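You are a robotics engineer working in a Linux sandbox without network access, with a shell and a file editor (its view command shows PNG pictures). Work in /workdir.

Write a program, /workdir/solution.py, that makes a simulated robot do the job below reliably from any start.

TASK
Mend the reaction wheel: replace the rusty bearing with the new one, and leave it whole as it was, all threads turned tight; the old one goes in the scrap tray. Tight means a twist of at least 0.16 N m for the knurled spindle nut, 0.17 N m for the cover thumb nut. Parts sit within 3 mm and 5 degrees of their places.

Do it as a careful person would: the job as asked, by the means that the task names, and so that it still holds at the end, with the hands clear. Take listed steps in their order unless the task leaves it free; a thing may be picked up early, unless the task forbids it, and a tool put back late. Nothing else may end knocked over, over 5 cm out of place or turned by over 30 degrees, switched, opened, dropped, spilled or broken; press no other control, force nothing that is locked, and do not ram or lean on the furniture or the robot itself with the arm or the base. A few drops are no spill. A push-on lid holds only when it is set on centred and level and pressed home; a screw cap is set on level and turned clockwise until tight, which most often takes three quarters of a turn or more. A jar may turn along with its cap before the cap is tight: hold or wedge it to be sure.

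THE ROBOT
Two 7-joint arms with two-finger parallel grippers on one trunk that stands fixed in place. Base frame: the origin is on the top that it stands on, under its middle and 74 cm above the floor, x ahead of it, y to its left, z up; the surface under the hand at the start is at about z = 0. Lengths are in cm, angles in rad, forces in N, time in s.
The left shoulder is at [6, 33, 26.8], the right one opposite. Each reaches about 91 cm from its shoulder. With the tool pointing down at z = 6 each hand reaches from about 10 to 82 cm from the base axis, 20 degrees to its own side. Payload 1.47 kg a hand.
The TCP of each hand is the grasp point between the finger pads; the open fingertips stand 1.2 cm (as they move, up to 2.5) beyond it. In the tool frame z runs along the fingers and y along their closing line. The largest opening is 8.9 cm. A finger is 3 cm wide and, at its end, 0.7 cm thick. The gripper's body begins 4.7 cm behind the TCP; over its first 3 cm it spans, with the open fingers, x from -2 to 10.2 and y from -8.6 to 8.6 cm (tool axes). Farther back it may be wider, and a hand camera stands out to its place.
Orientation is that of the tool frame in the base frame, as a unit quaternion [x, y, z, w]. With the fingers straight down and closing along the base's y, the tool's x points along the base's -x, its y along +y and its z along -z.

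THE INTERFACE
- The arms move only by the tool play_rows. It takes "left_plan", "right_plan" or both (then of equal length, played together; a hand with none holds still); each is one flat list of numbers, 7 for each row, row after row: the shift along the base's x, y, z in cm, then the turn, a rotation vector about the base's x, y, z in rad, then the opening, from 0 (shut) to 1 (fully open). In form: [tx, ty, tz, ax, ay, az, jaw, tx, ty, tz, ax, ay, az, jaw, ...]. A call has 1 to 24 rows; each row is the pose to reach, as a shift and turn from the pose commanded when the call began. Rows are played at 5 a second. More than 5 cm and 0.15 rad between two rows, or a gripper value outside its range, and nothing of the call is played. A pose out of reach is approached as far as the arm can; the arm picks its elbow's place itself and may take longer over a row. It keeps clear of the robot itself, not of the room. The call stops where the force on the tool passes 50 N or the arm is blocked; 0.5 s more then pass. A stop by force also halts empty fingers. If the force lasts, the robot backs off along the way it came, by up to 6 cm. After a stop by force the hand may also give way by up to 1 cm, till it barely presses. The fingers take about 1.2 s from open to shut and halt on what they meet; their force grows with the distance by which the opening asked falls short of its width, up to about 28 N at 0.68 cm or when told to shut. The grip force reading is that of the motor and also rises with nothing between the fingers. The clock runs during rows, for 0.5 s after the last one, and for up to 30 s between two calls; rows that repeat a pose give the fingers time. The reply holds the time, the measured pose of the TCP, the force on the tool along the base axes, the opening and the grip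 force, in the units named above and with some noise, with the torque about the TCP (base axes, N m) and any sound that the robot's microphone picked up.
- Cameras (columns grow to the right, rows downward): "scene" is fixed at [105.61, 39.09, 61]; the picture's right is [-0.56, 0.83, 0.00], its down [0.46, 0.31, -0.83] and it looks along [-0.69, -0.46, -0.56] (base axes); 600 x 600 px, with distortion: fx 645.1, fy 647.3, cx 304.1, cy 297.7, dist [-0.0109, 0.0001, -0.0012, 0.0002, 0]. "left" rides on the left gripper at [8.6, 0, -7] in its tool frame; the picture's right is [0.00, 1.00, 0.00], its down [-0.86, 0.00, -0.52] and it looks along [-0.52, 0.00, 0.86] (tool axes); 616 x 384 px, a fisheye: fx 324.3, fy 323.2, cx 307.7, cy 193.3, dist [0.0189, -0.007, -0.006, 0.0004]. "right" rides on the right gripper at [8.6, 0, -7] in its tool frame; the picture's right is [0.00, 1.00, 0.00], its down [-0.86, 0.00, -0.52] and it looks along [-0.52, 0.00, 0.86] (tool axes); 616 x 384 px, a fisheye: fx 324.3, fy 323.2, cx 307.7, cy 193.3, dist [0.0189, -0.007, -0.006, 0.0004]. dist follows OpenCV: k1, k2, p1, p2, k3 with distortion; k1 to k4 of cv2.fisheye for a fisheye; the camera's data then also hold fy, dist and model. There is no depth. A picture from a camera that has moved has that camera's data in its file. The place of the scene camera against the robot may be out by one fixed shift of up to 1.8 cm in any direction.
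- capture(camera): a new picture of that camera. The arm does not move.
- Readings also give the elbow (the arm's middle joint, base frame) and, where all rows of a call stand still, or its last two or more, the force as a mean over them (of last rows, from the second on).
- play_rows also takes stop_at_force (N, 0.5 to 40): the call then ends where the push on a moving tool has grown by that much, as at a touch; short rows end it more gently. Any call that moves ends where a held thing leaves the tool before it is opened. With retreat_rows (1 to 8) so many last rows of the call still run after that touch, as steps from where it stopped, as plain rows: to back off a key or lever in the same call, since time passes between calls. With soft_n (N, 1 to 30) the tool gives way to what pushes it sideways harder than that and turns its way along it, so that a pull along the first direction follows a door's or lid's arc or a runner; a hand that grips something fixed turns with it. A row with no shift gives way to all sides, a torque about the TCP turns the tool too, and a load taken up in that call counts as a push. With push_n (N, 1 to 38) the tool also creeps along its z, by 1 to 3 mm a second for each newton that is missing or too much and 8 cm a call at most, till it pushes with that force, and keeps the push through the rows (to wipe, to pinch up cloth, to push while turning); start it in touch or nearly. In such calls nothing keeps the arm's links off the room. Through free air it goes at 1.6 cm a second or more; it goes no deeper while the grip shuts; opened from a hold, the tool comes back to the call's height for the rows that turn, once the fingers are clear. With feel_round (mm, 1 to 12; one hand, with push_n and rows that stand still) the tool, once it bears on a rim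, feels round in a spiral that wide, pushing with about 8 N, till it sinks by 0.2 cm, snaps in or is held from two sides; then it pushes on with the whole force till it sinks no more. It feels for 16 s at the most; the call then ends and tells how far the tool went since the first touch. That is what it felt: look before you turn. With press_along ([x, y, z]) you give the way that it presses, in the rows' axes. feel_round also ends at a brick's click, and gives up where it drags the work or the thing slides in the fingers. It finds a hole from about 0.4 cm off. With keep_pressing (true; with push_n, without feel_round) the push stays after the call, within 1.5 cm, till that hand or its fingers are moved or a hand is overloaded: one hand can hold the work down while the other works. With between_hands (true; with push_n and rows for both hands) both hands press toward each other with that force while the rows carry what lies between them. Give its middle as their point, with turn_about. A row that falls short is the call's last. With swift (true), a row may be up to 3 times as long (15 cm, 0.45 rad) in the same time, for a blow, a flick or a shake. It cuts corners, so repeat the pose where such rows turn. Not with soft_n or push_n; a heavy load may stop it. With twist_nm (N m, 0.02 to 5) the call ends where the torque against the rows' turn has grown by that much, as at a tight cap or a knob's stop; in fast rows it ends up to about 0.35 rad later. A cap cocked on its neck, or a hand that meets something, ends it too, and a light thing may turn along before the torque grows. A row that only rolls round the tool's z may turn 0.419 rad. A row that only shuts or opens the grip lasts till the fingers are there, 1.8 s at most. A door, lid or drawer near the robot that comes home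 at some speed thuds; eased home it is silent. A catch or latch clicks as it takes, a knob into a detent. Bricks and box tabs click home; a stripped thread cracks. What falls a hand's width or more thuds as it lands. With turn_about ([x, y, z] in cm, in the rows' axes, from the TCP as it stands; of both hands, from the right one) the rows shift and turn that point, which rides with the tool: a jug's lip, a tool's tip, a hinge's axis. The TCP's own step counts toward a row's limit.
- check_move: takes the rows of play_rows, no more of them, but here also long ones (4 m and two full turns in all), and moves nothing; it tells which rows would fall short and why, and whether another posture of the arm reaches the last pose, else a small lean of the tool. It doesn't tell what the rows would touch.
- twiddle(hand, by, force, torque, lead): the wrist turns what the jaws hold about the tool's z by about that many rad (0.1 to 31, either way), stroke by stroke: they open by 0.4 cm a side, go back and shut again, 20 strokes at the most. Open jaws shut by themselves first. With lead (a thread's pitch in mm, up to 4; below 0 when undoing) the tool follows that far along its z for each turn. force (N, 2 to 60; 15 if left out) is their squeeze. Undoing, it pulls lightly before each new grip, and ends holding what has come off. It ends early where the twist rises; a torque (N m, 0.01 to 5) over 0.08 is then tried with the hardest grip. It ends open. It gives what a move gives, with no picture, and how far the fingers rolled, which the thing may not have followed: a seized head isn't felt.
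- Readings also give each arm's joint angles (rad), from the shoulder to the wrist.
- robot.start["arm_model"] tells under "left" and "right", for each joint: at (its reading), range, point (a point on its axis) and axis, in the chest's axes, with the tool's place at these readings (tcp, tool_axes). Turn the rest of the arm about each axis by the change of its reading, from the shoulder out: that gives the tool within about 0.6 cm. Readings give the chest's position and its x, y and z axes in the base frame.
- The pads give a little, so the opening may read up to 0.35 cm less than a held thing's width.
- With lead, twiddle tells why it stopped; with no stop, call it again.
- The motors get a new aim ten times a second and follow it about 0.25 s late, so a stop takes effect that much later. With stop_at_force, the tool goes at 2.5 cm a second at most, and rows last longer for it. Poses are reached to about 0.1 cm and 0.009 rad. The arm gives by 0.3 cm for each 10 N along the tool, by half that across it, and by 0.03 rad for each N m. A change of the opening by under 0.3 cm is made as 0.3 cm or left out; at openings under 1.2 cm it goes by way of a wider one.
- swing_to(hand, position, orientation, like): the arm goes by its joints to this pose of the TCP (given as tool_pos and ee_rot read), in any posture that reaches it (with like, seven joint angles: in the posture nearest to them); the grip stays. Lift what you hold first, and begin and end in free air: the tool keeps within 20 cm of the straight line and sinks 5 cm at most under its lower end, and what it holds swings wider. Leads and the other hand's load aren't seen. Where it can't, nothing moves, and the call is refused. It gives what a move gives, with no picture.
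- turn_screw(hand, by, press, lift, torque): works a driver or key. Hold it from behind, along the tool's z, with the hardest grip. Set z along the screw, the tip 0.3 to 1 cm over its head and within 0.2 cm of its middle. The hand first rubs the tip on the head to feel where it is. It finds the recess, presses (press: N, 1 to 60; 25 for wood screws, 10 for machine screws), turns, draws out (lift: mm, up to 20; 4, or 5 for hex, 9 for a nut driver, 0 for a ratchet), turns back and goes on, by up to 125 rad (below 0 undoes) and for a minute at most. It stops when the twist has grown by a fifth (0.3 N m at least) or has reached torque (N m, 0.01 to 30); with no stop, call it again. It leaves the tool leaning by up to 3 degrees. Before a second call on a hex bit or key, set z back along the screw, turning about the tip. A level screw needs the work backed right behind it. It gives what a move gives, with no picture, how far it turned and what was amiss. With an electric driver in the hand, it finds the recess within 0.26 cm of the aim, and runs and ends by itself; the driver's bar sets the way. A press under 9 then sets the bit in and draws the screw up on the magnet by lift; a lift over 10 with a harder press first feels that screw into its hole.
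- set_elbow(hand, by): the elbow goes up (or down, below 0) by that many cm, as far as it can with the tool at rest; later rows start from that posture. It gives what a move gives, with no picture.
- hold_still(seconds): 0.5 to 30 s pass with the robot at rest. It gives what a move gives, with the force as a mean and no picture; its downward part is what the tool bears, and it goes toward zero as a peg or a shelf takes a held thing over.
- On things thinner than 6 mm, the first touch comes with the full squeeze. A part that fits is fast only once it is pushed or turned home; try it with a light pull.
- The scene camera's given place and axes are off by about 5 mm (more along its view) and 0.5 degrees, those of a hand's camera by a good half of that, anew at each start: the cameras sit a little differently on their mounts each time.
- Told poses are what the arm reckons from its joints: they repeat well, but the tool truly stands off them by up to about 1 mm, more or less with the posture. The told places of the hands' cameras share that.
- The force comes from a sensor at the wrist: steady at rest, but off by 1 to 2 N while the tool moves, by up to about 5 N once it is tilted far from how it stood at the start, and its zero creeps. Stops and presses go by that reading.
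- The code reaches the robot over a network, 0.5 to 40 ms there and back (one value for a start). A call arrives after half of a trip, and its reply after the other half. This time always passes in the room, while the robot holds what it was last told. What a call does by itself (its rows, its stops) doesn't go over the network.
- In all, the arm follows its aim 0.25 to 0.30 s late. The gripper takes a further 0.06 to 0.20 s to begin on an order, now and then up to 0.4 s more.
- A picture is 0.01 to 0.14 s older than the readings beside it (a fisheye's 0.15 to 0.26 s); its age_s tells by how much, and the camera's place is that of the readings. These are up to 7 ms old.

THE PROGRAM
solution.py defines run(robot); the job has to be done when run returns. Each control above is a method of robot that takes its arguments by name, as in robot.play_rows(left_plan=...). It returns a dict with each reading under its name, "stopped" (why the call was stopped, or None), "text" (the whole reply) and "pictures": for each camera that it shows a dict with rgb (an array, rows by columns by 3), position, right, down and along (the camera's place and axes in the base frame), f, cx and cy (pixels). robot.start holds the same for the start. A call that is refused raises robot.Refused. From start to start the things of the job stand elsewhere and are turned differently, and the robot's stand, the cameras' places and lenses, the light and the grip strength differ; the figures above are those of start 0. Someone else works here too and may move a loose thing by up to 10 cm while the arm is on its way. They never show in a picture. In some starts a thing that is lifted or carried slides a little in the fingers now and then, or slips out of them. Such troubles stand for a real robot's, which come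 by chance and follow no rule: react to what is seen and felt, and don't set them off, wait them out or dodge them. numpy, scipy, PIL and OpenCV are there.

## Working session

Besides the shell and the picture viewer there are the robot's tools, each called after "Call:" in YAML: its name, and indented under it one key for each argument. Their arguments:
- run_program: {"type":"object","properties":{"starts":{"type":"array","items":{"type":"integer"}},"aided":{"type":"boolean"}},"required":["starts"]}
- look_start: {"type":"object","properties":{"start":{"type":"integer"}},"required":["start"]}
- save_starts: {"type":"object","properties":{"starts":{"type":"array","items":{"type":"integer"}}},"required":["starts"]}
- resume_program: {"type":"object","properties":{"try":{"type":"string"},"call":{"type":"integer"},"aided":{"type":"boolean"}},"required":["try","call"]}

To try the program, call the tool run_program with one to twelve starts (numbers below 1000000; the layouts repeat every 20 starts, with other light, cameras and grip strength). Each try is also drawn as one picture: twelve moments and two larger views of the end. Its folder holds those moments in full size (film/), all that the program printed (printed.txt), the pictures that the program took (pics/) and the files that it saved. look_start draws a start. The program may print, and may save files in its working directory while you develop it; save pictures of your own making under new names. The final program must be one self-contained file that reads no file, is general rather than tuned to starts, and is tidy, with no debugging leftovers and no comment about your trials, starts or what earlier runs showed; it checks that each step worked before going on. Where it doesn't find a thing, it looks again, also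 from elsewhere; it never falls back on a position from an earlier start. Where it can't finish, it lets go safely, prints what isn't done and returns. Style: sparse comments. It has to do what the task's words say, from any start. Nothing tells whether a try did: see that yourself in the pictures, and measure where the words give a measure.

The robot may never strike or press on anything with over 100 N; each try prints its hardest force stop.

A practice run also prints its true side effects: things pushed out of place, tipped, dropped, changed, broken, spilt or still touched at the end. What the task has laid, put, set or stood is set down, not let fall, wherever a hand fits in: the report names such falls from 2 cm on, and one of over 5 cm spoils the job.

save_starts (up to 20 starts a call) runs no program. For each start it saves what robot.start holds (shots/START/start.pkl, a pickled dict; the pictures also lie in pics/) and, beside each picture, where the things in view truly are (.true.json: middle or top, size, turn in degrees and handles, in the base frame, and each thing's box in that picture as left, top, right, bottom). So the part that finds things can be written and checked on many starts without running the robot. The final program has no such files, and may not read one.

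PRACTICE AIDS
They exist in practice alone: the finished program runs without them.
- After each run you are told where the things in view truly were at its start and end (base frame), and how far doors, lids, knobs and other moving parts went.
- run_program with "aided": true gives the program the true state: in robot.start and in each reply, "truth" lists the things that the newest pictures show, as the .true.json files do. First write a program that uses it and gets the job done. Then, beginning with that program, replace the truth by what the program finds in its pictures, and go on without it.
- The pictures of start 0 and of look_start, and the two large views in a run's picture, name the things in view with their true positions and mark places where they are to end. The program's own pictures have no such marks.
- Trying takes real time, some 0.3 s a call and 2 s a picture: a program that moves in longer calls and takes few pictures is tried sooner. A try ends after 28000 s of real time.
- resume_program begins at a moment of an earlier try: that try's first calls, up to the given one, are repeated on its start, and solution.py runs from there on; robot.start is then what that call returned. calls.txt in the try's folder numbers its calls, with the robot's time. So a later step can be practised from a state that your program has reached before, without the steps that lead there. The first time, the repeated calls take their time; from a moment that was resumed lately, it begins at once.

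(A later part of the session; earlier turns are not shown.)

```bash
cd /workdir; cat src/a_head.py src/e_arm.py
```

```text
"""Replaces the bearing of the reaction wheel. Lengths in cm, angles in rad, forces in N."""
import contextlib
import itertools
import math

import cv2
import numpy as np
from scipy import ndimage
from scipy.spatial.transform import Rotation

PI = math.pi
UP = np.array([0.0, 0.0, 1.0])
EITHER = (1, -1)
STUD_SPAN = 6.8
TRAY = (12.0, 9.0, 2.5)
TRAY_FLOOR = 0.4


class Trouble(Exception):
    """A step did not work."""


class OutOfReach(Trouble):
    """The hand cannot get to a place."""


class Bumped(Trouble):
    """The arm ran into something."""


class Hopeless(Trouble):
    """Another attempt is unlikely to help."""


class Slipped(Trouble):
    """The held part left the fingers."""


def wrap(angle, period=2 * PI):
    return (angle + period / 2) % period - period / 2


def norm(v):
    return float(np.linalg.norm(v))


def turn(vector):
    return Rotation.from_rotvec(vector).as_matrix()


def about_z(angle):
    return turn([0.0, 0.0, angle])


def rotvec(matrix):
    return Rotation.from_matrix(matrix).as_rotvec()


def ray(angle):
    return np.array([math.cos(angle), math.sin(angle), 0.0])


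def bearing_of(v):
    return math.atan2(v[1], v[0])


def at(point, z):
    return np.array([point[0], point[1], z], float)


def gap(a, b):
    return math.hypot(a[0] - b[0], a[1] - b[1])


def beyond(a, b):
    """Signed distance to a corner, from the signed distances to its two faces."""
    return np.hypot(np.maximum(a, 0), np.maximum(b, 0)) + np.minimum(np.maximum(a, b), 0)
LEANS = (-0.5, 0.9)


class Pose:
    """A tool pose: the TCP, the camera side's direction (not wrapped), and a lean of the fingers that way."""

    def __init__(self, place, heading, lean=0.0):
        self.place, self.heading, self.lean = np.array(place, float), float(heading), float(lean)

    @property
    def axes(self):
        return about_z(self.heading) @ turn([0, -self.lean, 0]) @ np.diag([1.0, -1.0, -1.0])

    def moved(self, shift):
        return Pose(self.place + shift, self.heading, self.lean)

    def raised(self, by):
        return self.moved(by * UP)

    def at_height(self, z):
        return Pose(at(self.place, z), self.heading, self.lean)

    def rolled_to(self, heading):
        return Pose(self.place, heading, self.lean)

    def shifted(self, aside=0.0, ahead=0.0):
        return self.moved(self.axes @ (aside, 0, ahead))

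    def lowest_tip(self, width):
        return self.place[2] - finger_reach(width) * math.cos(self.lean) - 1.5 * abs(math.sin(self.lean))

    def resembles(self, other):
        return abs(self.heading - other.heading) < 0.5 and abs(self.lean - other.lean) < 0.1 and gap(self.place, other.place) < 2

    def toward(self, other, step=4.0, swing=0.13, pivot=None):
        """Rows from here to the other pose: straight, or curving round a pivot."""
        a, b = (np.array([*p.place, p.heading, p.lean]) for p in (self, other))
        length, angle = norm(b[:3] - a[:3]), norm(b[3:] - a[3:])
        if pivot is not None:
            for q in a, b:
                q[:2] = gap(q, pivot), bearing_of(q[:2] - pivot[:2])
            length = norm([b[0] - a[0], max(a[0], b[0]) * (b[1] - a[1]), b[2] - a[2]])
        count = max(1, math.ceil(max(length / step, angle / swing) - 1e-6))
        rows = [a + (b - a) * (i + 1) / count for i in range(count)]
        return [Pose(q[:3] if pivot is None else at(pivot + q[0] * ray(q[1]), q[2]), q[3], q[4]) for q in rows]


def plain_grip(part, heading, lean, slant):
    """Holds the part by its axis at a slant to it, with the fingertips as deep as without a slant."""
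    tip, own = finger_reach(part.width), Pose(UP, heading, lean - slant).axes
    rise = part.grip - tip + tip * math.cos(slant) + 1.4 * abs(math.sin(slant))
    back = (rise - part.height + 0.4) * math.tan(slant)
    return Pose(part.centre - (rise - part.height / 2) * own[:, 2] - back * own[:, 0], heading, lean)


def tumbled_grip(part, heading, width, turning=False):
    """Holds a small part that lies on its side or its head; `turning` leaves room for a quarter turn."""
    now, then = (part.height - part.waist, part.radius) if part.on_head else (part.radius, part.waist)
    deep, aside, leans = now - 0.2, 0.0, np.array(LEANS)
    if turning:
        deep, aside = np.linalg.solve(np.c_[np.cos(leans), -np.sin(leans)], (now - 0.15, then) - 1.5 * np.abs(np.sin(leans)))
    return Pose(part.place + part.waist * part.axes[:, 2], heading, leans[0] * turning).shifted(aside, deep - finger_reach(width))


def headings_along(line, azimuth):
    return [azimuth + wrap(bearing_of(line) - azimuth, PI) + k * PI for k in (-1, 0, 1)]


def side_grips(part, azimuth):
    """(cost, pose) for the ways to take a part across its axis."""
    up, headings = part.axes[:, 2] * (-1 if part.on_head else 1), list(azimuth + np.arange(-2.1, 2.2, 0.3))
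    if up[2] < 0.999:
        headings += headings_along(up, azimuth)
    if part.keyed:
        headings += headings_along(part.axes[:, 0], azimuth)
    for heading in headings:
        skew, along = abs(up @ ray(heading + PI / 2)), math.atan2(-up @ ray(heading), up[2])
        if skew > 0.17:
            continue
        cost = 10 * skew + 3 * (part.keyed and abs(part.axes[:, 0] @ ray(heading + PI / 2)) > 0.02)
        if part.tilt > 0.7 and not part.large:
            for aside in 0, -1.1, 1.1:
                yield cost + 6 + 2 * abs(aside), tumbled_grip(part, heading, part.width).shifted(aside)
            if along < 0 or part.on_head:
                yield cost, tumbled_grip(part, heading, part.width, True)
            continue
        loose = itertools.product((0, 0.2, 0.35, 0.5, 0.7, -0.2, -0.35), (0, -0.9, 0.9))
        for slant, aside in [(0, 0)] if part.seated or part.on_head else loose:
            if LEANS[0] < along + slant < LEANS[1]:
                yield (cost + 4 * bool(slant or aside) + 4 * abs(slant) + 2 * abs(aside),
                       plain_grip(part, heading, along + slant, slant).shifted(aside))


def end_grips(part, azimuth):
    """(cost, pose) for the ways to take a small part that lies on its side by its two ends."""
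    middle = (part.height / 2 - part.waist) * part.axes[:, 2]
    for heading, aside in itertools.product(headings_along(np.cross(UP, part.axes[:, 2]), azimuth), (0, -0.9, 0.9)):
        pose = tumbled_grip(part, heading, part.height).shifted(aside)
        yield 2 * abs(aside), Pose(pose.place + middle, heading)


def rough_grips(part, azimuth):
    """(cost, pose) for the ways to pinch a small part without regard to how it lies."""
    floor = part.centre[2] - part.radius * math.sin(part.tilt) - part.height / 2 * abs(math.cos(part.tilt))
    for roll, lean, aside in itertools.product(np.arange(-2.1, 2.2, 0.15), (0, 0.35, 0.7, -0.35), (0, -1, 1)):
        pose = Pose(part.centre, azimuth + roll, lean).shifted(aside)
        ahead = (pose.lowest_tip(part.width) - floor - 0.25) / math.cos(lean)
        if ahead + finger_reach(part.width) > 0.3:
            yield 4 * abs(lean) + abs(aside), pose.shifted(ahead=ahead)


def kinds_of_grip(part):
    """(grips, the part's width between the fingers, their play on the way down), the best kind first."""
    if part.large and part.tilt > 1.2:
        return [(side_grips, part.ring_width, 0.6)] if part.on_head and part.ring_width else []
    across = [(side_grips, part.width, play) for play in ((2.2, 1.0) if part.standing else (1.2, 0.7))]
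    return across + [(end_grips, part.height, 1.0)] if abs(part.axes[2, 2]) < 0.3 else across


class Load:
    """A held part and its pose in the tool frame."""

    def __init__(self, part, width=None):
        self.part, self.width = part, width or part.width
        self.offset, self.axes = part.grip * UP, np.diag([1.0, -1.0, -1.0])

    def note(self, arm, place, axes):
        """Takes over a pose in the room, squared up and centred as the pads leave it."""
        centre, axes = (place + axes[:, 2] * self.part.height / 2 - arm.place) @ arm.axes, arm.axes.T @ axes
        up = axes[:, 2] * ((0, 1, 0) if abs(axes[1, 2]) > 0.7 else (1, 0, 1))
        up /= norm(up)
        self.offset, self.axes = centre * (1, 0, 1) - up * self.part.height / 2, turn(np.cross(axes[:, 2], up)) @ axes
        return self

    @property
    def lean(self):
        """The lean of the tool at which the part is level; a quarter turn where it is held by its ends."""
        lean = PI / 2 if abs(self.axes[1, 2]) > 0.7 else math.atan2(self.axes[0, 2], -self.axes[2, 2])
        return lean if abs(lean) > 0.02 else 0.0

    @property
    def askew(self):
        return abs(self.lean) > 0.06 or abs(self.offset[0]) > 0.4 or self.offset[2] > self.part.grip + 0.8

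    def resting(self):
        """The lean at which to lay the part down, as near to upright as can be, and its underside's height then."""
        part = self.part
        for quarters, z in ((0, 0.0), (1, part.radius), (-1, part.radius), (2, part.height)):
            lean = wrap(self.lean - quarters * PI / 2)
            if LEANS[0] - 0.1 < lean < LEANS[1] + 0.25 or part.large:
                break
        return float(np.clip(lean, *LEANS)), z

    def pose_for(self, place, heading, lean=None):
        pose = Pose(place, heading, self.lean if lean is None else lean)
        pose.place = pose.place - pose.axes @ self.offset
        return pose

    def heading_for(self, yaw):
        return yaw - bearing_of(Pose(UP, 0, self.lean).axes @ self.axes[:, 0])


class Arm:
    OPEN = 8.88

    def __init__(self, robot, name):
        self.robot, self.name = robot, name
        self.side = 1 if name == "left" else -1
        self.shoulder = np.array([6.0, 33.0 * self.side, 26.8])
        self.mount, self.calibrated = np.zeros(6), False
        self.opening, self.load = self.OPEN, None
        self.home = [*robot.start[f"{name}_joint angles"][:6], 0.0]
        self.read(robot.start)
        self.aim_at_reading()

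    def read(self, reply):
        def value(key):
            return reply[f"{self.name}_{key}"]

        self.place, self.axes = np.array(value("tool_pos")), Rotation.from_quat(value("ee_rot")).as_matrix()
        self.force = np.array(reply.get(f"{self.name}_mean force", value("wrist_force")))
        self.width, self.elbow = value("grip_width"), np.array(value("elbow"))
        self.bend, self.roll = value("joint angles")[5], self.side * value("joint angles")[6]

    def aim_at_reading(self):
        guess = self.azimuth(self.place) + self.roll
        heading = guess + wrap(bearing_of(self.axes[:, 1]) + PI / 2 - guess)
        self.pose = Pose(self.place, heading, math.atan2(self.axes[:, 2] @ ray(heading), -self.axes[2, 2]))
        self.aim_place, self.aim_axes = self.place, self.axes

    def azimuth(self, point):
        return bearing_of(np.asarray(point)[:2] - self.shoulder[:2])

    def roll_for(self, pose):
        return pose.heading - self.azimuth(pose.place)

    def strain(self, pose):
        """A cost for rolling far, and for leaning outward, which straightens the wrist."""
        roll = abs(self.roll_for(pose))
        return 0.4 * roll + 10 * max(pose.lean - 0.4, 0) * max(1.3 - roll, 0)

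    def polar(self, radius, azimuth, z, roll=0.0):
        return Pose(at(self.shoulder + radius * ray(azimuth), z), azimuth + roll)

    def wrist(self, pose):
        fingers, out = pose.axes[:, 2], ray(self.azimuth(pose.place))
        return pose.place - 24.7 * fingers - 7.6 * (out - (out @ fingers) * fingers)

    def in_range(self, pose):
        wrist = self.wrist(pose) - self.shoulder
        clear_of_other = gap(pose.place, self.shoulder * (1, -1, 1)) > 19
        return 10.3 < norm(wrist) < 62.5 and norm(wrist[:2]) > 7.5 and wrist @ ray(self.azimuth(pose.place)) > 4 and clear_of_other

    def forearm(self, pose):
        """Points along the forearm, with the elbow taken to stand high."""
        wrist = self.wrist(pose)
        way = wrist - self.shoulder
        span = min(norm(way), 64.0)
        rise = math.acos(np.clip((29.8 ** 2 + span ** 2 - 35.1 ** 2) / (2 * 29.8 * span), -1, 1))
        rise += math.atan2(way[2], math.hypot(way[0], way[1]))
        elbow = self.shoulder + 29.8 * (math.cos(rise) * ray(bearing_of(way)) + math.sin(rise) * UP)
        return wrist + (elbow - wrist) * np.array([[0.0], [0.2], [0.4], [0.7]])

    def plan(self, poses, openings):
        rows, before = [], np.zeros(3)
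        for pose, opening in zip(poses, openings):
            swing = rotvec(pose.axes @ self.aim_axes.T)
            other_way = swing * (1 - 2 * PI / max(norm(swing), 1e-9))
            before = min(swing, other_way, key=lambda v: norm(v - before)) if norm(swing) > 0.1 else swing
            rows += [*(pose.place - self.aim_place), *before, min(opening / self.OPEN, 1.0)]
        return [float(v) for v in rows]

    def can_follow(self, poses):
        poses = poses[::-1][::len(poses) // 20 + 1][::-1]
        try:
            reply = self.robot.check_move(**{f"{self.name}_plan": self.plan(poses, [self.opening] * len(poses))})
        except self.robot.Refused:
            return False
        return "fall short" not in reply["text"]

    def play(self, poses, openings=None, **options):
        """Goes through the poses. Returns whether a stop that the options asked for ended it."""
        openings = openings or [self.opening] * len(poses)
        for i in range(0, len(poses), 24):
            rows = slice(i, i + 24)
            reply = self.robot.play_rows(**{f"{self.name}_plan": self.plan(poses[rows], openings[rows])}, **options)
            if self.played(reply, poses[rows], openings[rows][-1], "push_n" in options):
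                return True
        return False

    def played(self, reply, poses, opening, pressed=False):
        start, stop = self.pose, reply["stopped"] or ""
        fell_short = "out of reach" in reply["text"]
        self.read(reply)
        self.opening = opening
        if "on the row's line" in stop:
            way = poses[-1].place - start.place
            place = start.place + way * ((self.place - start.place) @ way) / (way @ way)
            self.pose = Pose(place, start.heading, start.lean)
            self.aim_place = place
        elif stop or fell_short or pressed:
            self.aim_at_reading()
        else:
            self.pose = poses[-1]
            self.aim_place, self.aim_axes = self.pose.place, self.pose.axes
        if self.load and ("left the tool" in stop or self.width < self.load.width - 1.0):
            part, self.load = self.load.part, None
            part.place, part.axes, part.seated = at(self.place, 0), np.eye(3), False
            raise Slipped(f"the {part.name} slipped out of the fingers")
        if "passed its limit" in stop or "blocked" in stop:
            raise Bumped(f"the {self.name} arm met something")
        if fell_short:
            raise OutOfReach(f"the {self.name} arm fell short")
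        return bool(stop)

    def go(self, pose, step=4.0, rest=0):
        self.play(self.pose.toward(pose, step) + [pose] * rest)

    def settle(self, pose, within=0.055):
        """Goes to the pose and trims away what the readings show to be left over."""
        self.go(pose, 2.5, rest=1)
        for _ in range(5):
            miss, twist = pose.place - self.place, rotvec(pose.axes @ self.axes.T)
            if norm(miss * (1, 1, 0.4)) < within and norm(twist) < 0.007:
                break
            self.aim_place, self.aim_axes = self.aim_place - 0.7 * miss, turn(-0.7 * twist) @ self.aim_axes
            self.play([pose, pose])

    def feel_to(self, z, force, step=0.2):
        """Moves straight up or down to a height; returns whether it met resistance first."""
        return self.play(self.pose.toward(self.pose.at_height(z), step), stop_at_force=force)

    def set_opening(self, opening):
        self.play([self.pose], [opening])

    def twist(self, by, torque, pitch):
        """Turns what lies between the fingers clockwise. Returns whether it stood still under the torque."""
        reply = self.robot.twiddle(hand=self.name, by=by, force=60, torque=torque, lead=10 * pitch)
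        self.read(reply)
        self.aim_at_reading()
        self.opening = self.width
        return "rose to the torque" in (reply["stopped"] or "") and abs(float(reply["fingers rolled"])) < 0.08

    def reset_posture(self):
        """Goes high up and swings by the joints into the posture that the arm began with."""
        with contextlib.suppress(OutOfReach):
            self.go(self.pose.at_height(34))
        goal = self.polar(np.clip(gap(self.place, self.shoulder), 30, 48), self.azimuth(self.place), 36)
        if self.place[2] > 25:
            self.read(self.robot.swing_to(hand=self.name, position=goal.place.tolist(), like=self.home,
                                          orientation=Rotation.from_matrix(goal.axes).as_quat().tolist()))
            self.aim_at_reading()

    def pause(self):
        self.read(self.robot.hold_still(seconds=0.5))
        return self.force

    def look(self):
        self.pause()
        picture = self.robot.capture(camera=self.name)["pictures"][self.name]
        return Shot(picture, self.place, self.axes, self.width, self.mount)

    def tend_elbow(self, goal):
        """Keeps the elbow high, except for a goal so near the shoulder that it is reached only with the elbow out."""
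        by = 25 * (self.elbow[2] < self.forearm(self.pose)[-1, 2] - 6)
        if norm(self.wrist(goal) - self.shoulder) < 13.2:
            by = self.shoulder[2] - 3 - self.elbow[2] if gap(self.place, goal.place) < 3 else by
        if abs(by) > 2:
            with contextlib.suppress(self.robot.Refused):
                self.read(self.robot.set_elbow(hand=self.name, by=by))


def play_together(robot, paths):
    count = max(map(len, paths.values()))
    for i in range(0, count, 24):
        rows = {arm: (path + path[-1:] * (count - len(path)))[i:i + 24] for arm, path in paths.items()}
        reply = robot.play_rows(**{f"{arm.name}_plan": arm.plan(poses, [arm.opening] * 24) for arm, poses in rows.items()})
        for arm in rows:
            arm.read(reply)
            arm.aim_at_reading()
        for arm, poses in rows.items():
            arm.played(reply, poses, arm.opening)
```

```bash
cd /workdir; cat src/d_parts.py src/f_room.py
```

```text
def outline(corners, z):
    return [((*a, z), (*b, z)) for a, b in zip(corners, corners[1:] + corners[:1])]


def round_shape(solids, circles):
    return Shape([(0, 0, *s) for s in solids], [(0, 0, *c) for c in circles], spacing=0.2)


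def whole_shape(solids, circles):
    """A turned part as seen from any side."""
    rims = [(radius, z) for radius, *ends in solids for z in ends]
    return Shape([(0, 0, *s) for s in solids], [(0, 0, *c) for c in rims + circles], spacing=0.2, flanks=True)


EAR = [(5.5, 1.12), (7.95, 1.12), (7.95, -1.12), (5.5, -1.12)]
WHEEL = Shape(
    solids=[(0, 0, 5.38, 0, 5.55), (0, 0, 2.25, 5.5, 8.5)]
    + [(s * STUD_SPAN, 0, 1.15, 6.3, 7.55) for s in EITHER]
    + [(s * x, 0, 1.35, 0, 5.55) for s in EITHER for x in (5.8, 6.9)],
    circles=[(0, 0, 5.43, 5.55), (0, 0, 2.3, 8.55)]
    + [(s * STUD_SPAN, 0, r, 7.6) for s in EITHER for r in (1.16, 0.315)]
    + [(s * 8.21, t * 5.7, 0.21, 1.05) for s in EITHER for t in EITHER],
    lines=outline([(8.97, 6.52), (-8.97, 6.52), (-8.97, -6.52), (8.97, -6.52)], 0.97))


class Part:
    """A loose part. Heights count from its underside; `place` is the middle of that underside.

    width, grip: the opening and the TCP's height that hold it; waist: the middle of its widest stretch;
    seat_z, start_z, entry_z: its height when fitted, on the start of its thread and on the tip of its pin;
    underside: edges that show only from below; ring_width: the width of a ring there that can be gripped.
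    """

    pitch = ring_width = 0.0
    underside = None
    keyed = reversible = False

    def __init__(self):
        self.place, self.axes, self.seat = None, np.eye(3), None
        self.seated, self.unseen = False, 0

    @property
    def centre(self):
        return self.place + self.axes[:, 2] * self.height / 2

    @property
    def tilt(self):
        return math.acos(np.clip(self.axes[2, 2], -1, 1))

    @property
    def large(self):
        return self.radius > 2

    @property
    def standing(self):
        return self.tilt < 0.01 and self.place[2] < 0.28

    @property
    def on_head(self):
        return self.tilt > 2.4

    def flipped(self, place, axes):
        return place + axes[:, 2] * self.height, axes * (1, -1, -1)

    def rest_at(self, fit):
        """Takes the fit's pose; where that is nearly upright, on its side or upside down, quite so."""
        centre, self.axes = fit.place + fit.axes[:, 2] * self.height / 2, fit.axes
        quarters = round(fit.tilt / (PI / 2))
        rest = quarters * PI / 2 - fit.tilt
        if abs(rest) < (0.08 if self.large else 0.22):
            self.axes = turn(rest * ray(bearing_of(fit.axes[:, 2]) + PI / 2)) @ fit.axes
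            on_table = self.radius if quarters == 1 else self.height / 2
            centre = at(centre, on_table) if abs(centre[2] - on_table) < 0.28 else centre
        self.place = centre - self.axes[:, 2] * self.height / 2

    def on_axis(self, fit, wheel_yaw):
        """Whether this fit puts the part on its spindle or studs."""
        twisted = self.keyed and abs(wrap(fit.yaw - wheel_yaw, PI)) > 0.05
        return gap(fit.place, self.seat) < 0.4 and fit.place[2] < self.entry_z - 0.1 and not twisted

    def skin(self, tone):
        """How well a colour suits the part's outside."""
        return self.colour(tone)

    def face(self):
        """Points on top of the part that have its colour."""
        radius, z = self.colour_ring
        return np.array([at(radius * ray(a), z) for a in np.arange(16) * PI / 8])


class ThumbNut(Part):
    name, radius, height, width, grip, waist = "thumb nut", 1.2, 2.0, 2.35, 2.95, 1.35
    seat_z, entry_z, start_z, pitch = 5.6, 6.8, 6.2, 0.1
    shape = round_shape([(1.15, 0.7, 2.0)], [(1.14, 2.0), (0.315, 2.0)])
    body = whole_shape([(0.65, 0, 0.7), (1.18, 0.7, 2.0)], [(0.42, 0), (0.315, 2.0)])
    underside = round_shape([(0.65, 0, 0.7), (1.18, 0.7, 2.0)], [(0.65, 0), (0.65, 0.7)])
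    colour_ring = (0.8, 2.0)

    @staticmethod
    def colour(tone):
        return np.clip((tone[..., 0] - tone[..., 1:].max(-1) - 0.05) / 0.4, 0, 1) ** 0.5 * (
            tone[..., 1] - tone[..., 2] < 0.5 * (tone[..., 0] - tone[..., 1]))


class SpindleNut(Part):
    name, radius, height, width, grip, waist = "spindle nut", 1.4, 1.5, 2.77, 2.65, 0.86
    seat_z, entry_z, start_z, pitch = 6.25, 7.3, 7.15, 0.15
    shape = round_shape([(1.35, 0, 1.5)], [(1.4, 1.5), (0.5, 1.5)])
    body = whole_shape([(0.85, 0, 0.23), (1.38, 0.23, 1.5)], [(0.61, 0), (0.5, 1.5)])
    underside = round_shape([(0.85, 0, 0.23), (1.38, 0.23, 1.5)], [(0.85, 0), (0.85, 0.23)])
    colour_ring = (0.95, 1.5)

    @staticmethod
    def colour(tone):
        return np.clip((0.6 - np.ptp(tone, axis=-1)) / 0.2, 0, 1)


class Cover(Part):
    name, radius, height, width, grip, waist = "cover", 7.9, 3.3, 4.95, 3.0, 0.18
    seat_z, entry_z, keyed = 5.2, 6.8, True
    shape = round_shape([(2.3, 0.4, 3.3)], [(5.43, 0.35), (2.3, 3.35)])
    ears = Shape(
        solids=shape.solids,
        circles=[(s * STUD_SPAN, 0, 0.335, 0.37) for s in EITHER],
        lines=[line for s in EITHER for line in outline([(s * x, y) for x, y in EAR], 0.37)[:3]],
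        spacing=0.15)
    body = whole_shape([(5.43, 0, 0.35), (2.35, 0.35, 3.35)], [])
    colour_ring = (4.0, 0.4)
    colour = staticmethod(paleness)


class Flywheel(Part):
    name, radius, height, width, grip, waist = "flywheel", 4.5, 3.1, 3.59, 4.25, 0.8
    seat_z, entry_z, ring_width = 3.15, 7.3, 4.08
    shape = round_shape([(1.72, 1.6, 3.1)], [(4.52, 1.6), (1.72, 3.1), (0.55, 3.1)])
    body = whole_shape([(4.52, 0, 1.6), (1.72, 1.6, 3.1)], [(0.55, 3.1), (3.7, 0)])
    underside = round_shape([(4.52, 0, 1.6)], [(3.7, 0)])
    colour_ring = (3.2, 1.6)

    @staticmethod
    def colour(tone):
        return np.clip((tone[..., 0] - tone[..., 2] - 0.3) / 0.4, 0, 1)


class Bearing(Part):
    radius, height, width, grip, waist = 1.6, 1.4, 3.19, 2.6, 0.7
    seat_z, entry_z, reversible = 3.0, 7.3, True
    shape = round_shape([(1.55, 0, 1.4)], [(1.6, 1.4), (1.37, 1.4), (0.84, 1.4), (0.57, 1.4)])
    body = whole_shape([(1.6, 0, 1.4)], [(radius, z) for radius in (1.37, 0.84, 0.57) for z in (0, 1.4)])
    colour_ring = (1.08, 1.4)


class NewBearing(Bearing):
    name = "new bearing"
    colour = staticmethod(blueness)

    def skin(self, tone):
        return np.maximum(blueness(tone), SpindleNut.colour(tone))


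class OldBearing(Bearing):
    name = "rusty bearing"
    colour_ring = (1.5, 1.3)

    @staticmethod
    def colour(tone):
        return np.clip((tone[..., 0] - tone[..., 1]) / 0.15, 0, 1) * (1 - redness(tone) * 0.6)


def colour_share(shots, part, place, axes):
    views = [tones(shot, place + part.face() @ axes.T) for shot in shots]
    return sum((part.colour(tone) * seen).sum() for tone, seen in views) / (sum(seen.sum() for _, seen in views) + 1)


def ring_score(shot, part, patch, base):
    """How well the edges round each point of the patch match the part's circles."""
    circles = [(radius, z) for x, y, radius, z in part.shape.circles if x == y == 0]
    total = 0.0
    for z in {z for _, z in circles}:
        tone, seen = tones(shot, patch.points(base + z))
        down, right = np.gradient(cv2.GaussianBlur(tone, (0, 0), 0.7), patch.step, axis=(0, 1))
        xx, yy, xy = (right * right).sum(-1), (down * down).sum(-1), (right * down).sum(-1)
        scale = seen / (xx + yy + 0.3)
        radii = [r for r, height in circles if height == z]
        x, y = patch.stencil(max(radii) + 2 * patch.step)
        far = np.hypot(x, y) + 1e-9
        rings = [np.maximum(1 - np.abs(far - r) / patch.step, 0) for r in radii]
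        ring = sum(r / r.sum() for r in rings) / far ** 2
        for image, kernel in ((xx - yy, x * x - y * y), (2 * xy, 2 * x * y)):
            total = total + cv2.filter2D((image * scale).astype(np.float32), -1, (ring * kernel).astype(np.float32))
    return total / len(circles)


def with_ears(shots, part, fit, span=PI / 2):
    """The fit, turned to match the ears if the part has any; None where they do not show."""
    if fit is None or not part.keyed:
        return fit
    ears = max((Fit(shots, part.ears, fit.place, fit.axes @ about_z(twist), [0.06, 0.06, 0.03, 0, 0, 0.04], (4, 3, 2, 1.5))
                for twist in np.arange(-span, span, 0.05)), key=lambda f: f.support * min(f.count / 30, 1))
    fit.axes, fit.yaw = ears.axes, ears.yaw
    return fit if ears.support > 0.35 else None


def find_standing(shots, part, near, span, bases, allowed, lift):
    """The fit of a part standing at one of the given heights within `span` of a point, or None."""
    patch = Patch(near, span + part.radius, 0.1 if span < 9 and not part.large else 0.14)
    options = []
    for base in bases:
        score = sum(ring_score(shot, part, patch, base) for shot in shots) / len(shots)
        radius, z = part.colour_ring
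        tint = patch.ring_mean(patch.agreed(shots, base + z, part.colour), radius - 0.15, radius + 0.15)
        score = score * np.minimum(tint / 0.5, 1) * (patch.away(near) <= span)
        options += [(value, at(xy, base)) for xy, value in patch.peaks(score, 1.0, 4, 0.08)]
    options = [place for _, place in sorted(options, key=lambda o: -o[0]) if allowed(place + part.height / 2 * UP)]
    fits = [Fit(shots, part.shape, place, np.eye(3), [0.3, 0.3, lift, 0, 0, 0],
                (4, 3, 2, 1.5) if part.large else (2.5, 2, 1.5)) for place in options[:4]]
    fits = [f for f in fits if f.support > 0.4 and f.count > 25 and colour_share(shots, part, f.place, f.axes) > 0.35]
    return with_ears(shots, part, max(fits, key=lambda f: f.support, default=None))


def blobs(shots, part, near, span):
    """Points in space round which all shots show a patch of the part's size and colour."""
    size = min(part.radius, 5.0)
    patch = Patch(near, span + 2 * size, max(0.2 * size, span / 80))
    found = []
    for z in np.arange(0.8, 9.1, max(0.7, 0.3 * size)):
        total, views = 0.0, 0
        for shot in shots:
            tone, seen = tones(shot, patch.points(z))
            core, halo = patch.ring_mean(tone, 0, 0.75 * size), patch.ring_mean(tone, 1.35 * size, 1.8 * size)
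            unrest = np.sqrt(np.abs(patch.ring_mean(tone ** 2, 1.35 * size, 1.8 * size) - halo ** 2).sum(-1))
            contrast = np.sqrt(np.abs(patch.ring_mean(tone ** 2, 0, 0.75 * size) - 2 * core * halo + halo ** 2).sum(-1))
            score = patch.ring_mean(part.skin(tone), 0, 0.75 * size) * contrast / (contrast + unrest + 0.15)
            total, views = total + seen * np.log(score + 0.05), views + seen
        score = np.exp((total - 0.7) / (views + 0.3)) * (patch.away(near) <= span) * (views > 1)
        found += [(value, at(xy, z)) for xy, value in patch.peaks(score, size, 8, 0.15)]
    kept = []
    for _, point in sorted(found, key=lambda f: -f[0]):
        if all(norm(point - other) > 0.9 * size for other in kept):
            kept.append(point)
    return kept


def outline_score(shots, part, centres, ups, margin):
    """For many poses at once: how sharply the pictures change across the part's outline, if that is above the table."""
    radii, heights = np.array([(radius, z - part.height / 2) for _, _, radius, z in part.body.circles]).T
    angles = np.arange(20) * PI / 10
    total, count = 0.0, 4.0
    for shot in shots:
        _, _, (_, right, down) = np.linalg.svd([centres.mean(0) - shot.eye])
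        outward = np.outer(np.cos(angles), right) + np.outer(np.sin(angles), down)
        along = ups @ outward.T
        across = np.sqrt(np.maximum(1 - along ** 2, 1e-6))
        rim = (along[..., None] * heights + across[..., None] * radii).argmax(-1)
        points = (centres[:, None] + (heights[rim] - radii[rim] * along / across)[..., None] * ups[:, None]
                  + (radii[rim] / across)[..., None] * outward)
        (inner, seen), (outer, _) = (tones(shot, points + s * margin * outward) for s in (-1, 1))
        edge = 1 - np.exp(-np.linalg.norm(inner - outer, axis=-1) / 0.35)
        total = total + (edge * (0.2 + 0.8 * part.skin(inner)) * seen).sum(1)
        count = count + seen.sum(1)
    lowest = centres[:, 2] + (ups[:, 2:] * heights - np.hypot(ups[:, :1], ups[:, 1:2]) * radii).min(1)
    return total / count + 0.4 * np.minimum(lowest + 0.15, 0)


def settle_outline(shots, part, centre):
    """Narrows a cloud of poses round a point down to the best few: (score, centre, up) each."""
    chance = np.random.default_rng(0)
    size = min(part.radius, 4.0)
    centres, ups = np.tile(centre, (30, 1)), UP * (part.large) * np.ones((30, 1))
    for spread in (0.4, 0.25, 0.15, 0.09, 0.06, 0.04):
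        count = 40 if spread == 0.4 else 20
        centres = np.repeat(centres, count, 0) + chance.normal(0, 0.7 * spread * size, (30 * count, 3))
        ups = np.repeat(ups, count, 0) + chance.normal(0, 1.2 * spread, centres.shape)
        ups /= np.linalg.norm(ups, axis=1, keepdims=True)
        score = outline_score(shots, part, centres, ups, max(0.8 * spread * size, 0.13))
        best = np.argsort(-score)[:30]
        centres, ups = centres[best], ups[best]
    return score[best[0]], centres[0], ups[0]


def frame_on(up):
    """The least turn that takes the vertical to this direction."""
    return turn(math.acos(np.clip(up[2], -1, 1)) * ray(bearing_of(up) + PI / 2))


def fit_body(shots, part, waist, up):
    return Fit(shots, part.body, waist - part.waist * up, frame_on(up), [0.3] * 3 + [0.15] * 3,
               (6, 4, 3, 2, 1.5) if part.large else (3, 2.5, 2, 1.5))


def shows_underside(shots, part, fit):
    return part.underside and Fit(shots, part.underside, fit.place, fit.axes, [0.05] * 3 + [0] * 3, (2, 1.5)).support > 0.3


def right_way_up(shots, part, waist, up):
    """The fit of a part whose axis is roughly known, but not which end of it is the top."""
    best = max((fit_body(shots, part, waist, u) for u in (up, -up, UP, -UP)), key=lambda f: f.support)
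    twin = fit_body(shots, part, best.place + part.waist * best.axes[:, 2], -best.axes[:, 2])
    if part.reversible or abs(best.axes[2, 2]) < 0.3:
        return max(best, twin, key=lambda f: f.support)
    upright, on_head = sorted((best, twin), key=lambda f: f.tilt)
    return on_head if shows_underside(shots, part, on_head) else upright


def find_fallen(shots, part, near, span, allowed):
    """The fit of a part that lies anyhow within `span` of a point, or None."""
    guesses = [settle_outline(shots, part, point) for point in [p for p in blobs(shots, part, near, span) if allowed(p)][:8]]
    fits = []
    for score, centre, up in sorted(guesses, key=lambda g: -g[0])[:3]:
        fit = right_way_up(shots, part, centre + (part.waist - part.height / 2) * up, up)
        if allowed(centre) and score > 0.35 and fit.support > 0.3:
            fits.append((score + fit.support, fit))
    return with_ears(shots, part, max(fits, key=lambda f: f[0])[1]) if fits else None


def fit_held(shots, part, shape, place, axes):
    """The fit of a part in the fingers, where it may have slid."""
    leeway = [0.2, 0.2, 0.4, 0.06, 0.06, 0] if part.large else [0.12, 0.12, 0.25, 0, 0, 0]
    fits = [Fit(shots, shape, place - slide * UP, axes, leeway, (7,) * part.large + (5, 4, 3, 2, 1.5))
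            for slide in np.arange(-0.25, min(part.height, 2.6), 0.25)]
    return max(fits, key=lambda f: f.support - 0.08 * norm(f.place - place))
class Block:
    """An upright box with rounded corners that stands on the table; with `wall`, a hollow one."""

    def __init__(self, centre, top, radius=0.0, half=(0.0, 0.0), yaw=0.0, wall=np.inf):
        self.centre, self.frame = at(centre, 0), about_z(yaw)
        self.top, self.radius, self.half, self.wall = top, radius, half, wall

    def distance(self, points):
        x, y, z = np.moveaxis((points - self.centre) @ self.frame, -1, 0)
        side = beyond(np.abs(x) - self.half[0], np.abs(y) - self.half[1]) - self.radius
        return beyond(np.maximum(side, -side - self.wall), z - self.top)


STAND_BAR = Block((0, 0), 11, 1.0, (7, 1.5))
ROBOT_BLOCKS = [STAND_BAR, Block((0, 0), 8, 4.8), Block((-3, 0), 70, 1.8, (3, 0)),
                *(Block((6, 33 * s), top, radius) for s in EITHER for top, radius in ((3, 6.5), (32, 4.8)))]


def hand_balls(width):
    """Balls (x, y, z, radius) in the tool frame that fill the hand."""
    half, tip = width / 2, finger_reach(width)
    finger = [(x, half + 0.45, tip - 0.55, 0.6) for x in (-0.9, 0, 0.9)]
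    finger += [(x, half + 0.7, tip - 2.2, 0.95) for x in (-0.7, 0.7)]
    finger += [(0, half + 1.2, tip - 4.5, 1.7), (0, half + 1.9, -5.8, 2.2)]
    body = [(0, 0, -7.2, 2.6), (8.3, 0, -7.3, 2.7), (8.6, 0, -9.5, 2.8), (5, 0, -12, 2.5),
            (0, 0, -11.5, 4.6), (0, 0, -17, 5.5), (0, 0, -23, 5.5)]
    return np.array([(x, s * y, z, r) for x, y, z, r in finger for s in EITHER] + body)


class Room:
    """What is known to stand on the table."""

    def __init__(self, parts):
        self.parts = parts
        self.wheel, self.wheel_yaw, self.tray, self.tray_yaw, self.leaflet = None, 0.0, None, 0.0, None

    def wheel_blocks(self):
        if self.wheel is None:
            return []
        studs = [self.wheel + s * STUD_SPAN * ray(self.wheel_yaw) for s in EITHER]
        return [Block(self.wheel, 1.0, 0, (9, 6.5), self.wheel_yaw), Block(self.wheel, 5.2, 5.4, wall=0.45),
                Block(self.wheel, 2.9, 3.1), Block(self.wheel, 7.3, 0.6), *(Block(stud, 6.8, 0.4) for stud in studs),
                *(Block(stud, 5.2, 0, (1.4, 1.1), self.wheel_yaw) for stud in studs)]

    def over_plate(self, point):
        return self.wheel_blocks()[0].distance(at(point, 0)) < 0

    @staticmethod
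    def part_blocks(part):
        if part.tilt > 0.15:
            return [Block(part.centre, part.centre[2] + part.radius * math.sin(part.tilt) + 0.7, part.radius + 0.2)]
        z = part.place[2]
        ears = [Block(part.place, z + 0.37, 0, EAR[1], bearing_of(part.axes[:, 0]))] * part.keyed
        return ears + [Block(part.place, z + top, radius) for _, _, radius, _, top in part.body.solids]

    def obstacles(self, without=()):
        """`without` may name parts, blocks, and "wheel" for the wheel with all that sits on it."""
        found = ROBOT_BLOCKS + ([self.leaflet] if self.leaflet else [])
        if "wheel" not in without:
            found += self.wheel_blocks()
        if self.tray is not None:
            found += [Block(self.tray, TRAY[2], 0, (TRAY[0] / 2, TRAY[1] / 2), self.tray_yaw, 0.3)]
        for part in self.parts:
            if part.place is not None and part not in without and not (part.seated and "wheel" in without):
                found += self.part_blocks(part)
        return [o for o in found if o not in without]

    def in_tray(self, place):
        return (np.abs((place - self.tray) @ about_z(self.tray_yaw))[:2] < np.array(TRAY[:2]) / 2 - 1.0).all()

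    def clearances(self, arm, poses, width, without=()):
        """The gap between the hand with its load and the nearest obstacle, for each pose."""
        balls = hand_balls(width)
        if arm.load:
            part, without = arm.load.part, [*without, arm.load.part]
            rim = [at((part.radius - 0.4) * k * ray(a), 0.4) for a in np.arange(16) * PI / 8 for k in (0.5, 1)]
            balls = np.vstack([balls, np.c_[arm.load.offset + np.array(rim) @ arm.load.axes.T, [0.4] * len(rim)]])
        points = np.array([pose.place + balls[:, :3] @ pose.axes.T for pose in poses])
        forearms, obstacles = np.array([arm.forearm(pose) for pose in poses]), self.obstacles(without)
        return np.min([(o.distance(points) - balls[:, 3]).min(1) for o in obstacles]
                      + [o.distance(forearms).min(1) - 5.5 for o in obstacles if o not in ROBOT_BLOCKS], axis=0)

    def ways(self, arm, start, goal):
        """(cost, stops, pivot) for ways up, across and down; the hand rolls as it goes, or at one of some places."""
        def carried(pose, place):
            return Pose(place, arm.azimuth(place) + arm.roll_for(pose), pose.lean)

        for lift, sloped, pivot in itertools.product((0, 2.5, 5, 9, 15, 24), (False, True), (None, arm.shoulder)):
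            a, b = (p.raised(lift) if sloped else p.at_height(max(start.place[2], goal.place[2]) + lift) for p in (start, goal))
            cost, z = lift + 2 * sloped + 0.3 * (pivot is not None), min(a.place[2], b.place[2])
            yield cost, [start, a, b, goal], pivot
            places = [(0.6, a.place), (0.6, b.place), (3, at(self.wheel, z))]
            places += [(5, a.place + 10 * ray(angle)) for angle in np.arange(6) * PI / 3]
            for extra, place in places:
                yield cost + extra, [start, a, carried(a, place), carried(b, place), b, goal], pivot

    def lowered(self, arm, rows, without):
        """The rows sunk toward the height of their lower end, wherever there is room under the load."""
        rows = [arm.pose, *rows]
        heights = np.array([row.place[2] for row in rows])
        lows = heights.copy()
        for z in np.arange(min(heights[0], heights[-1]), heights.max(), 0.8)[::-1]:
            poses = [row.at_height(z) for row in rows]
            free = (self.clearances(arm, poses, arm.width, without) > 1.8) & list(map(arm.in_range, poses))
            lows = np.where(ndimage.minimum_filter1d(free, 3) & (lows < z + 0.81), np.minimum(z, lows), lows)
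        lows[[0, -1]] = heights[[0, -1]]
        apart = np.abs(np.arange(len(rows)) - np.arange(len(rows))[:, None])
        return [row.at_height(z) for row, z in zip(rows, np.minimum((lows - 3.0 * apart).max(1), heights))][1:]

    def route(self, arm, goal, without=()):
        """Rows that take the hand to the goal, as low as is safe; or None."""
        start = arm.pose
        width = arm.width if arm.load else arm.opening
        ends = self.clearances(arm, [start, goal], width, without)
        refusals = 0
        for _, stops, pivot in sorted(self.ways(arm, start, goal), key=lambda way: way[0]):
            legs = [(p, q) for p, q in zip(stops, stops[1:])
                    if norm(q.place - p.place) + abs(q.heading - p.heading) + abs(q.lean - p.lean) > 1e-6]
            fine = [start] + [r for p, q in legs for r in p.toward(q, 1.5, 0.15, pivot)]
            needed = np.full(len(fine), 1.5)
            for end, margin in zip((start, goal), ends):
                near = np.array([gap(p.place, end.place) < 3 for p in fine])
                needed[near] = np.minimum(needed[near], margin - 0.2)
            between = [p for p in fine if min(norm(p.place - start.place), norm(p.place - goal.place)) > 2]
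            if arm.in_range(start) and arm.in_range(goal) and not all(map(arm.in_range, between[::2])):
                continue
            if (self.clearances(arm, fine, width, without) < needed).any():
                continue
            rows = [start] * (not legs)
            for p, q in legs:
                rolling = norm(q.place - p.place) + abs(q.lean) + abs(p.lean) < 1e-6 and not arm.load
                rows += [p] * (rolling and not rows)
                rows += p.toward(q, 3.4 if arm.load else 4.2, 0.4 if rolling else 0.13, pivot) + [q]
            for choice in [self.lowered(arm, rows, without)] * bool(arm.load) + [rows]:
                if arm.can_follow(choice):
                    return choice
            refusals += 1
            if refusals > 7:
                break
        return None
```

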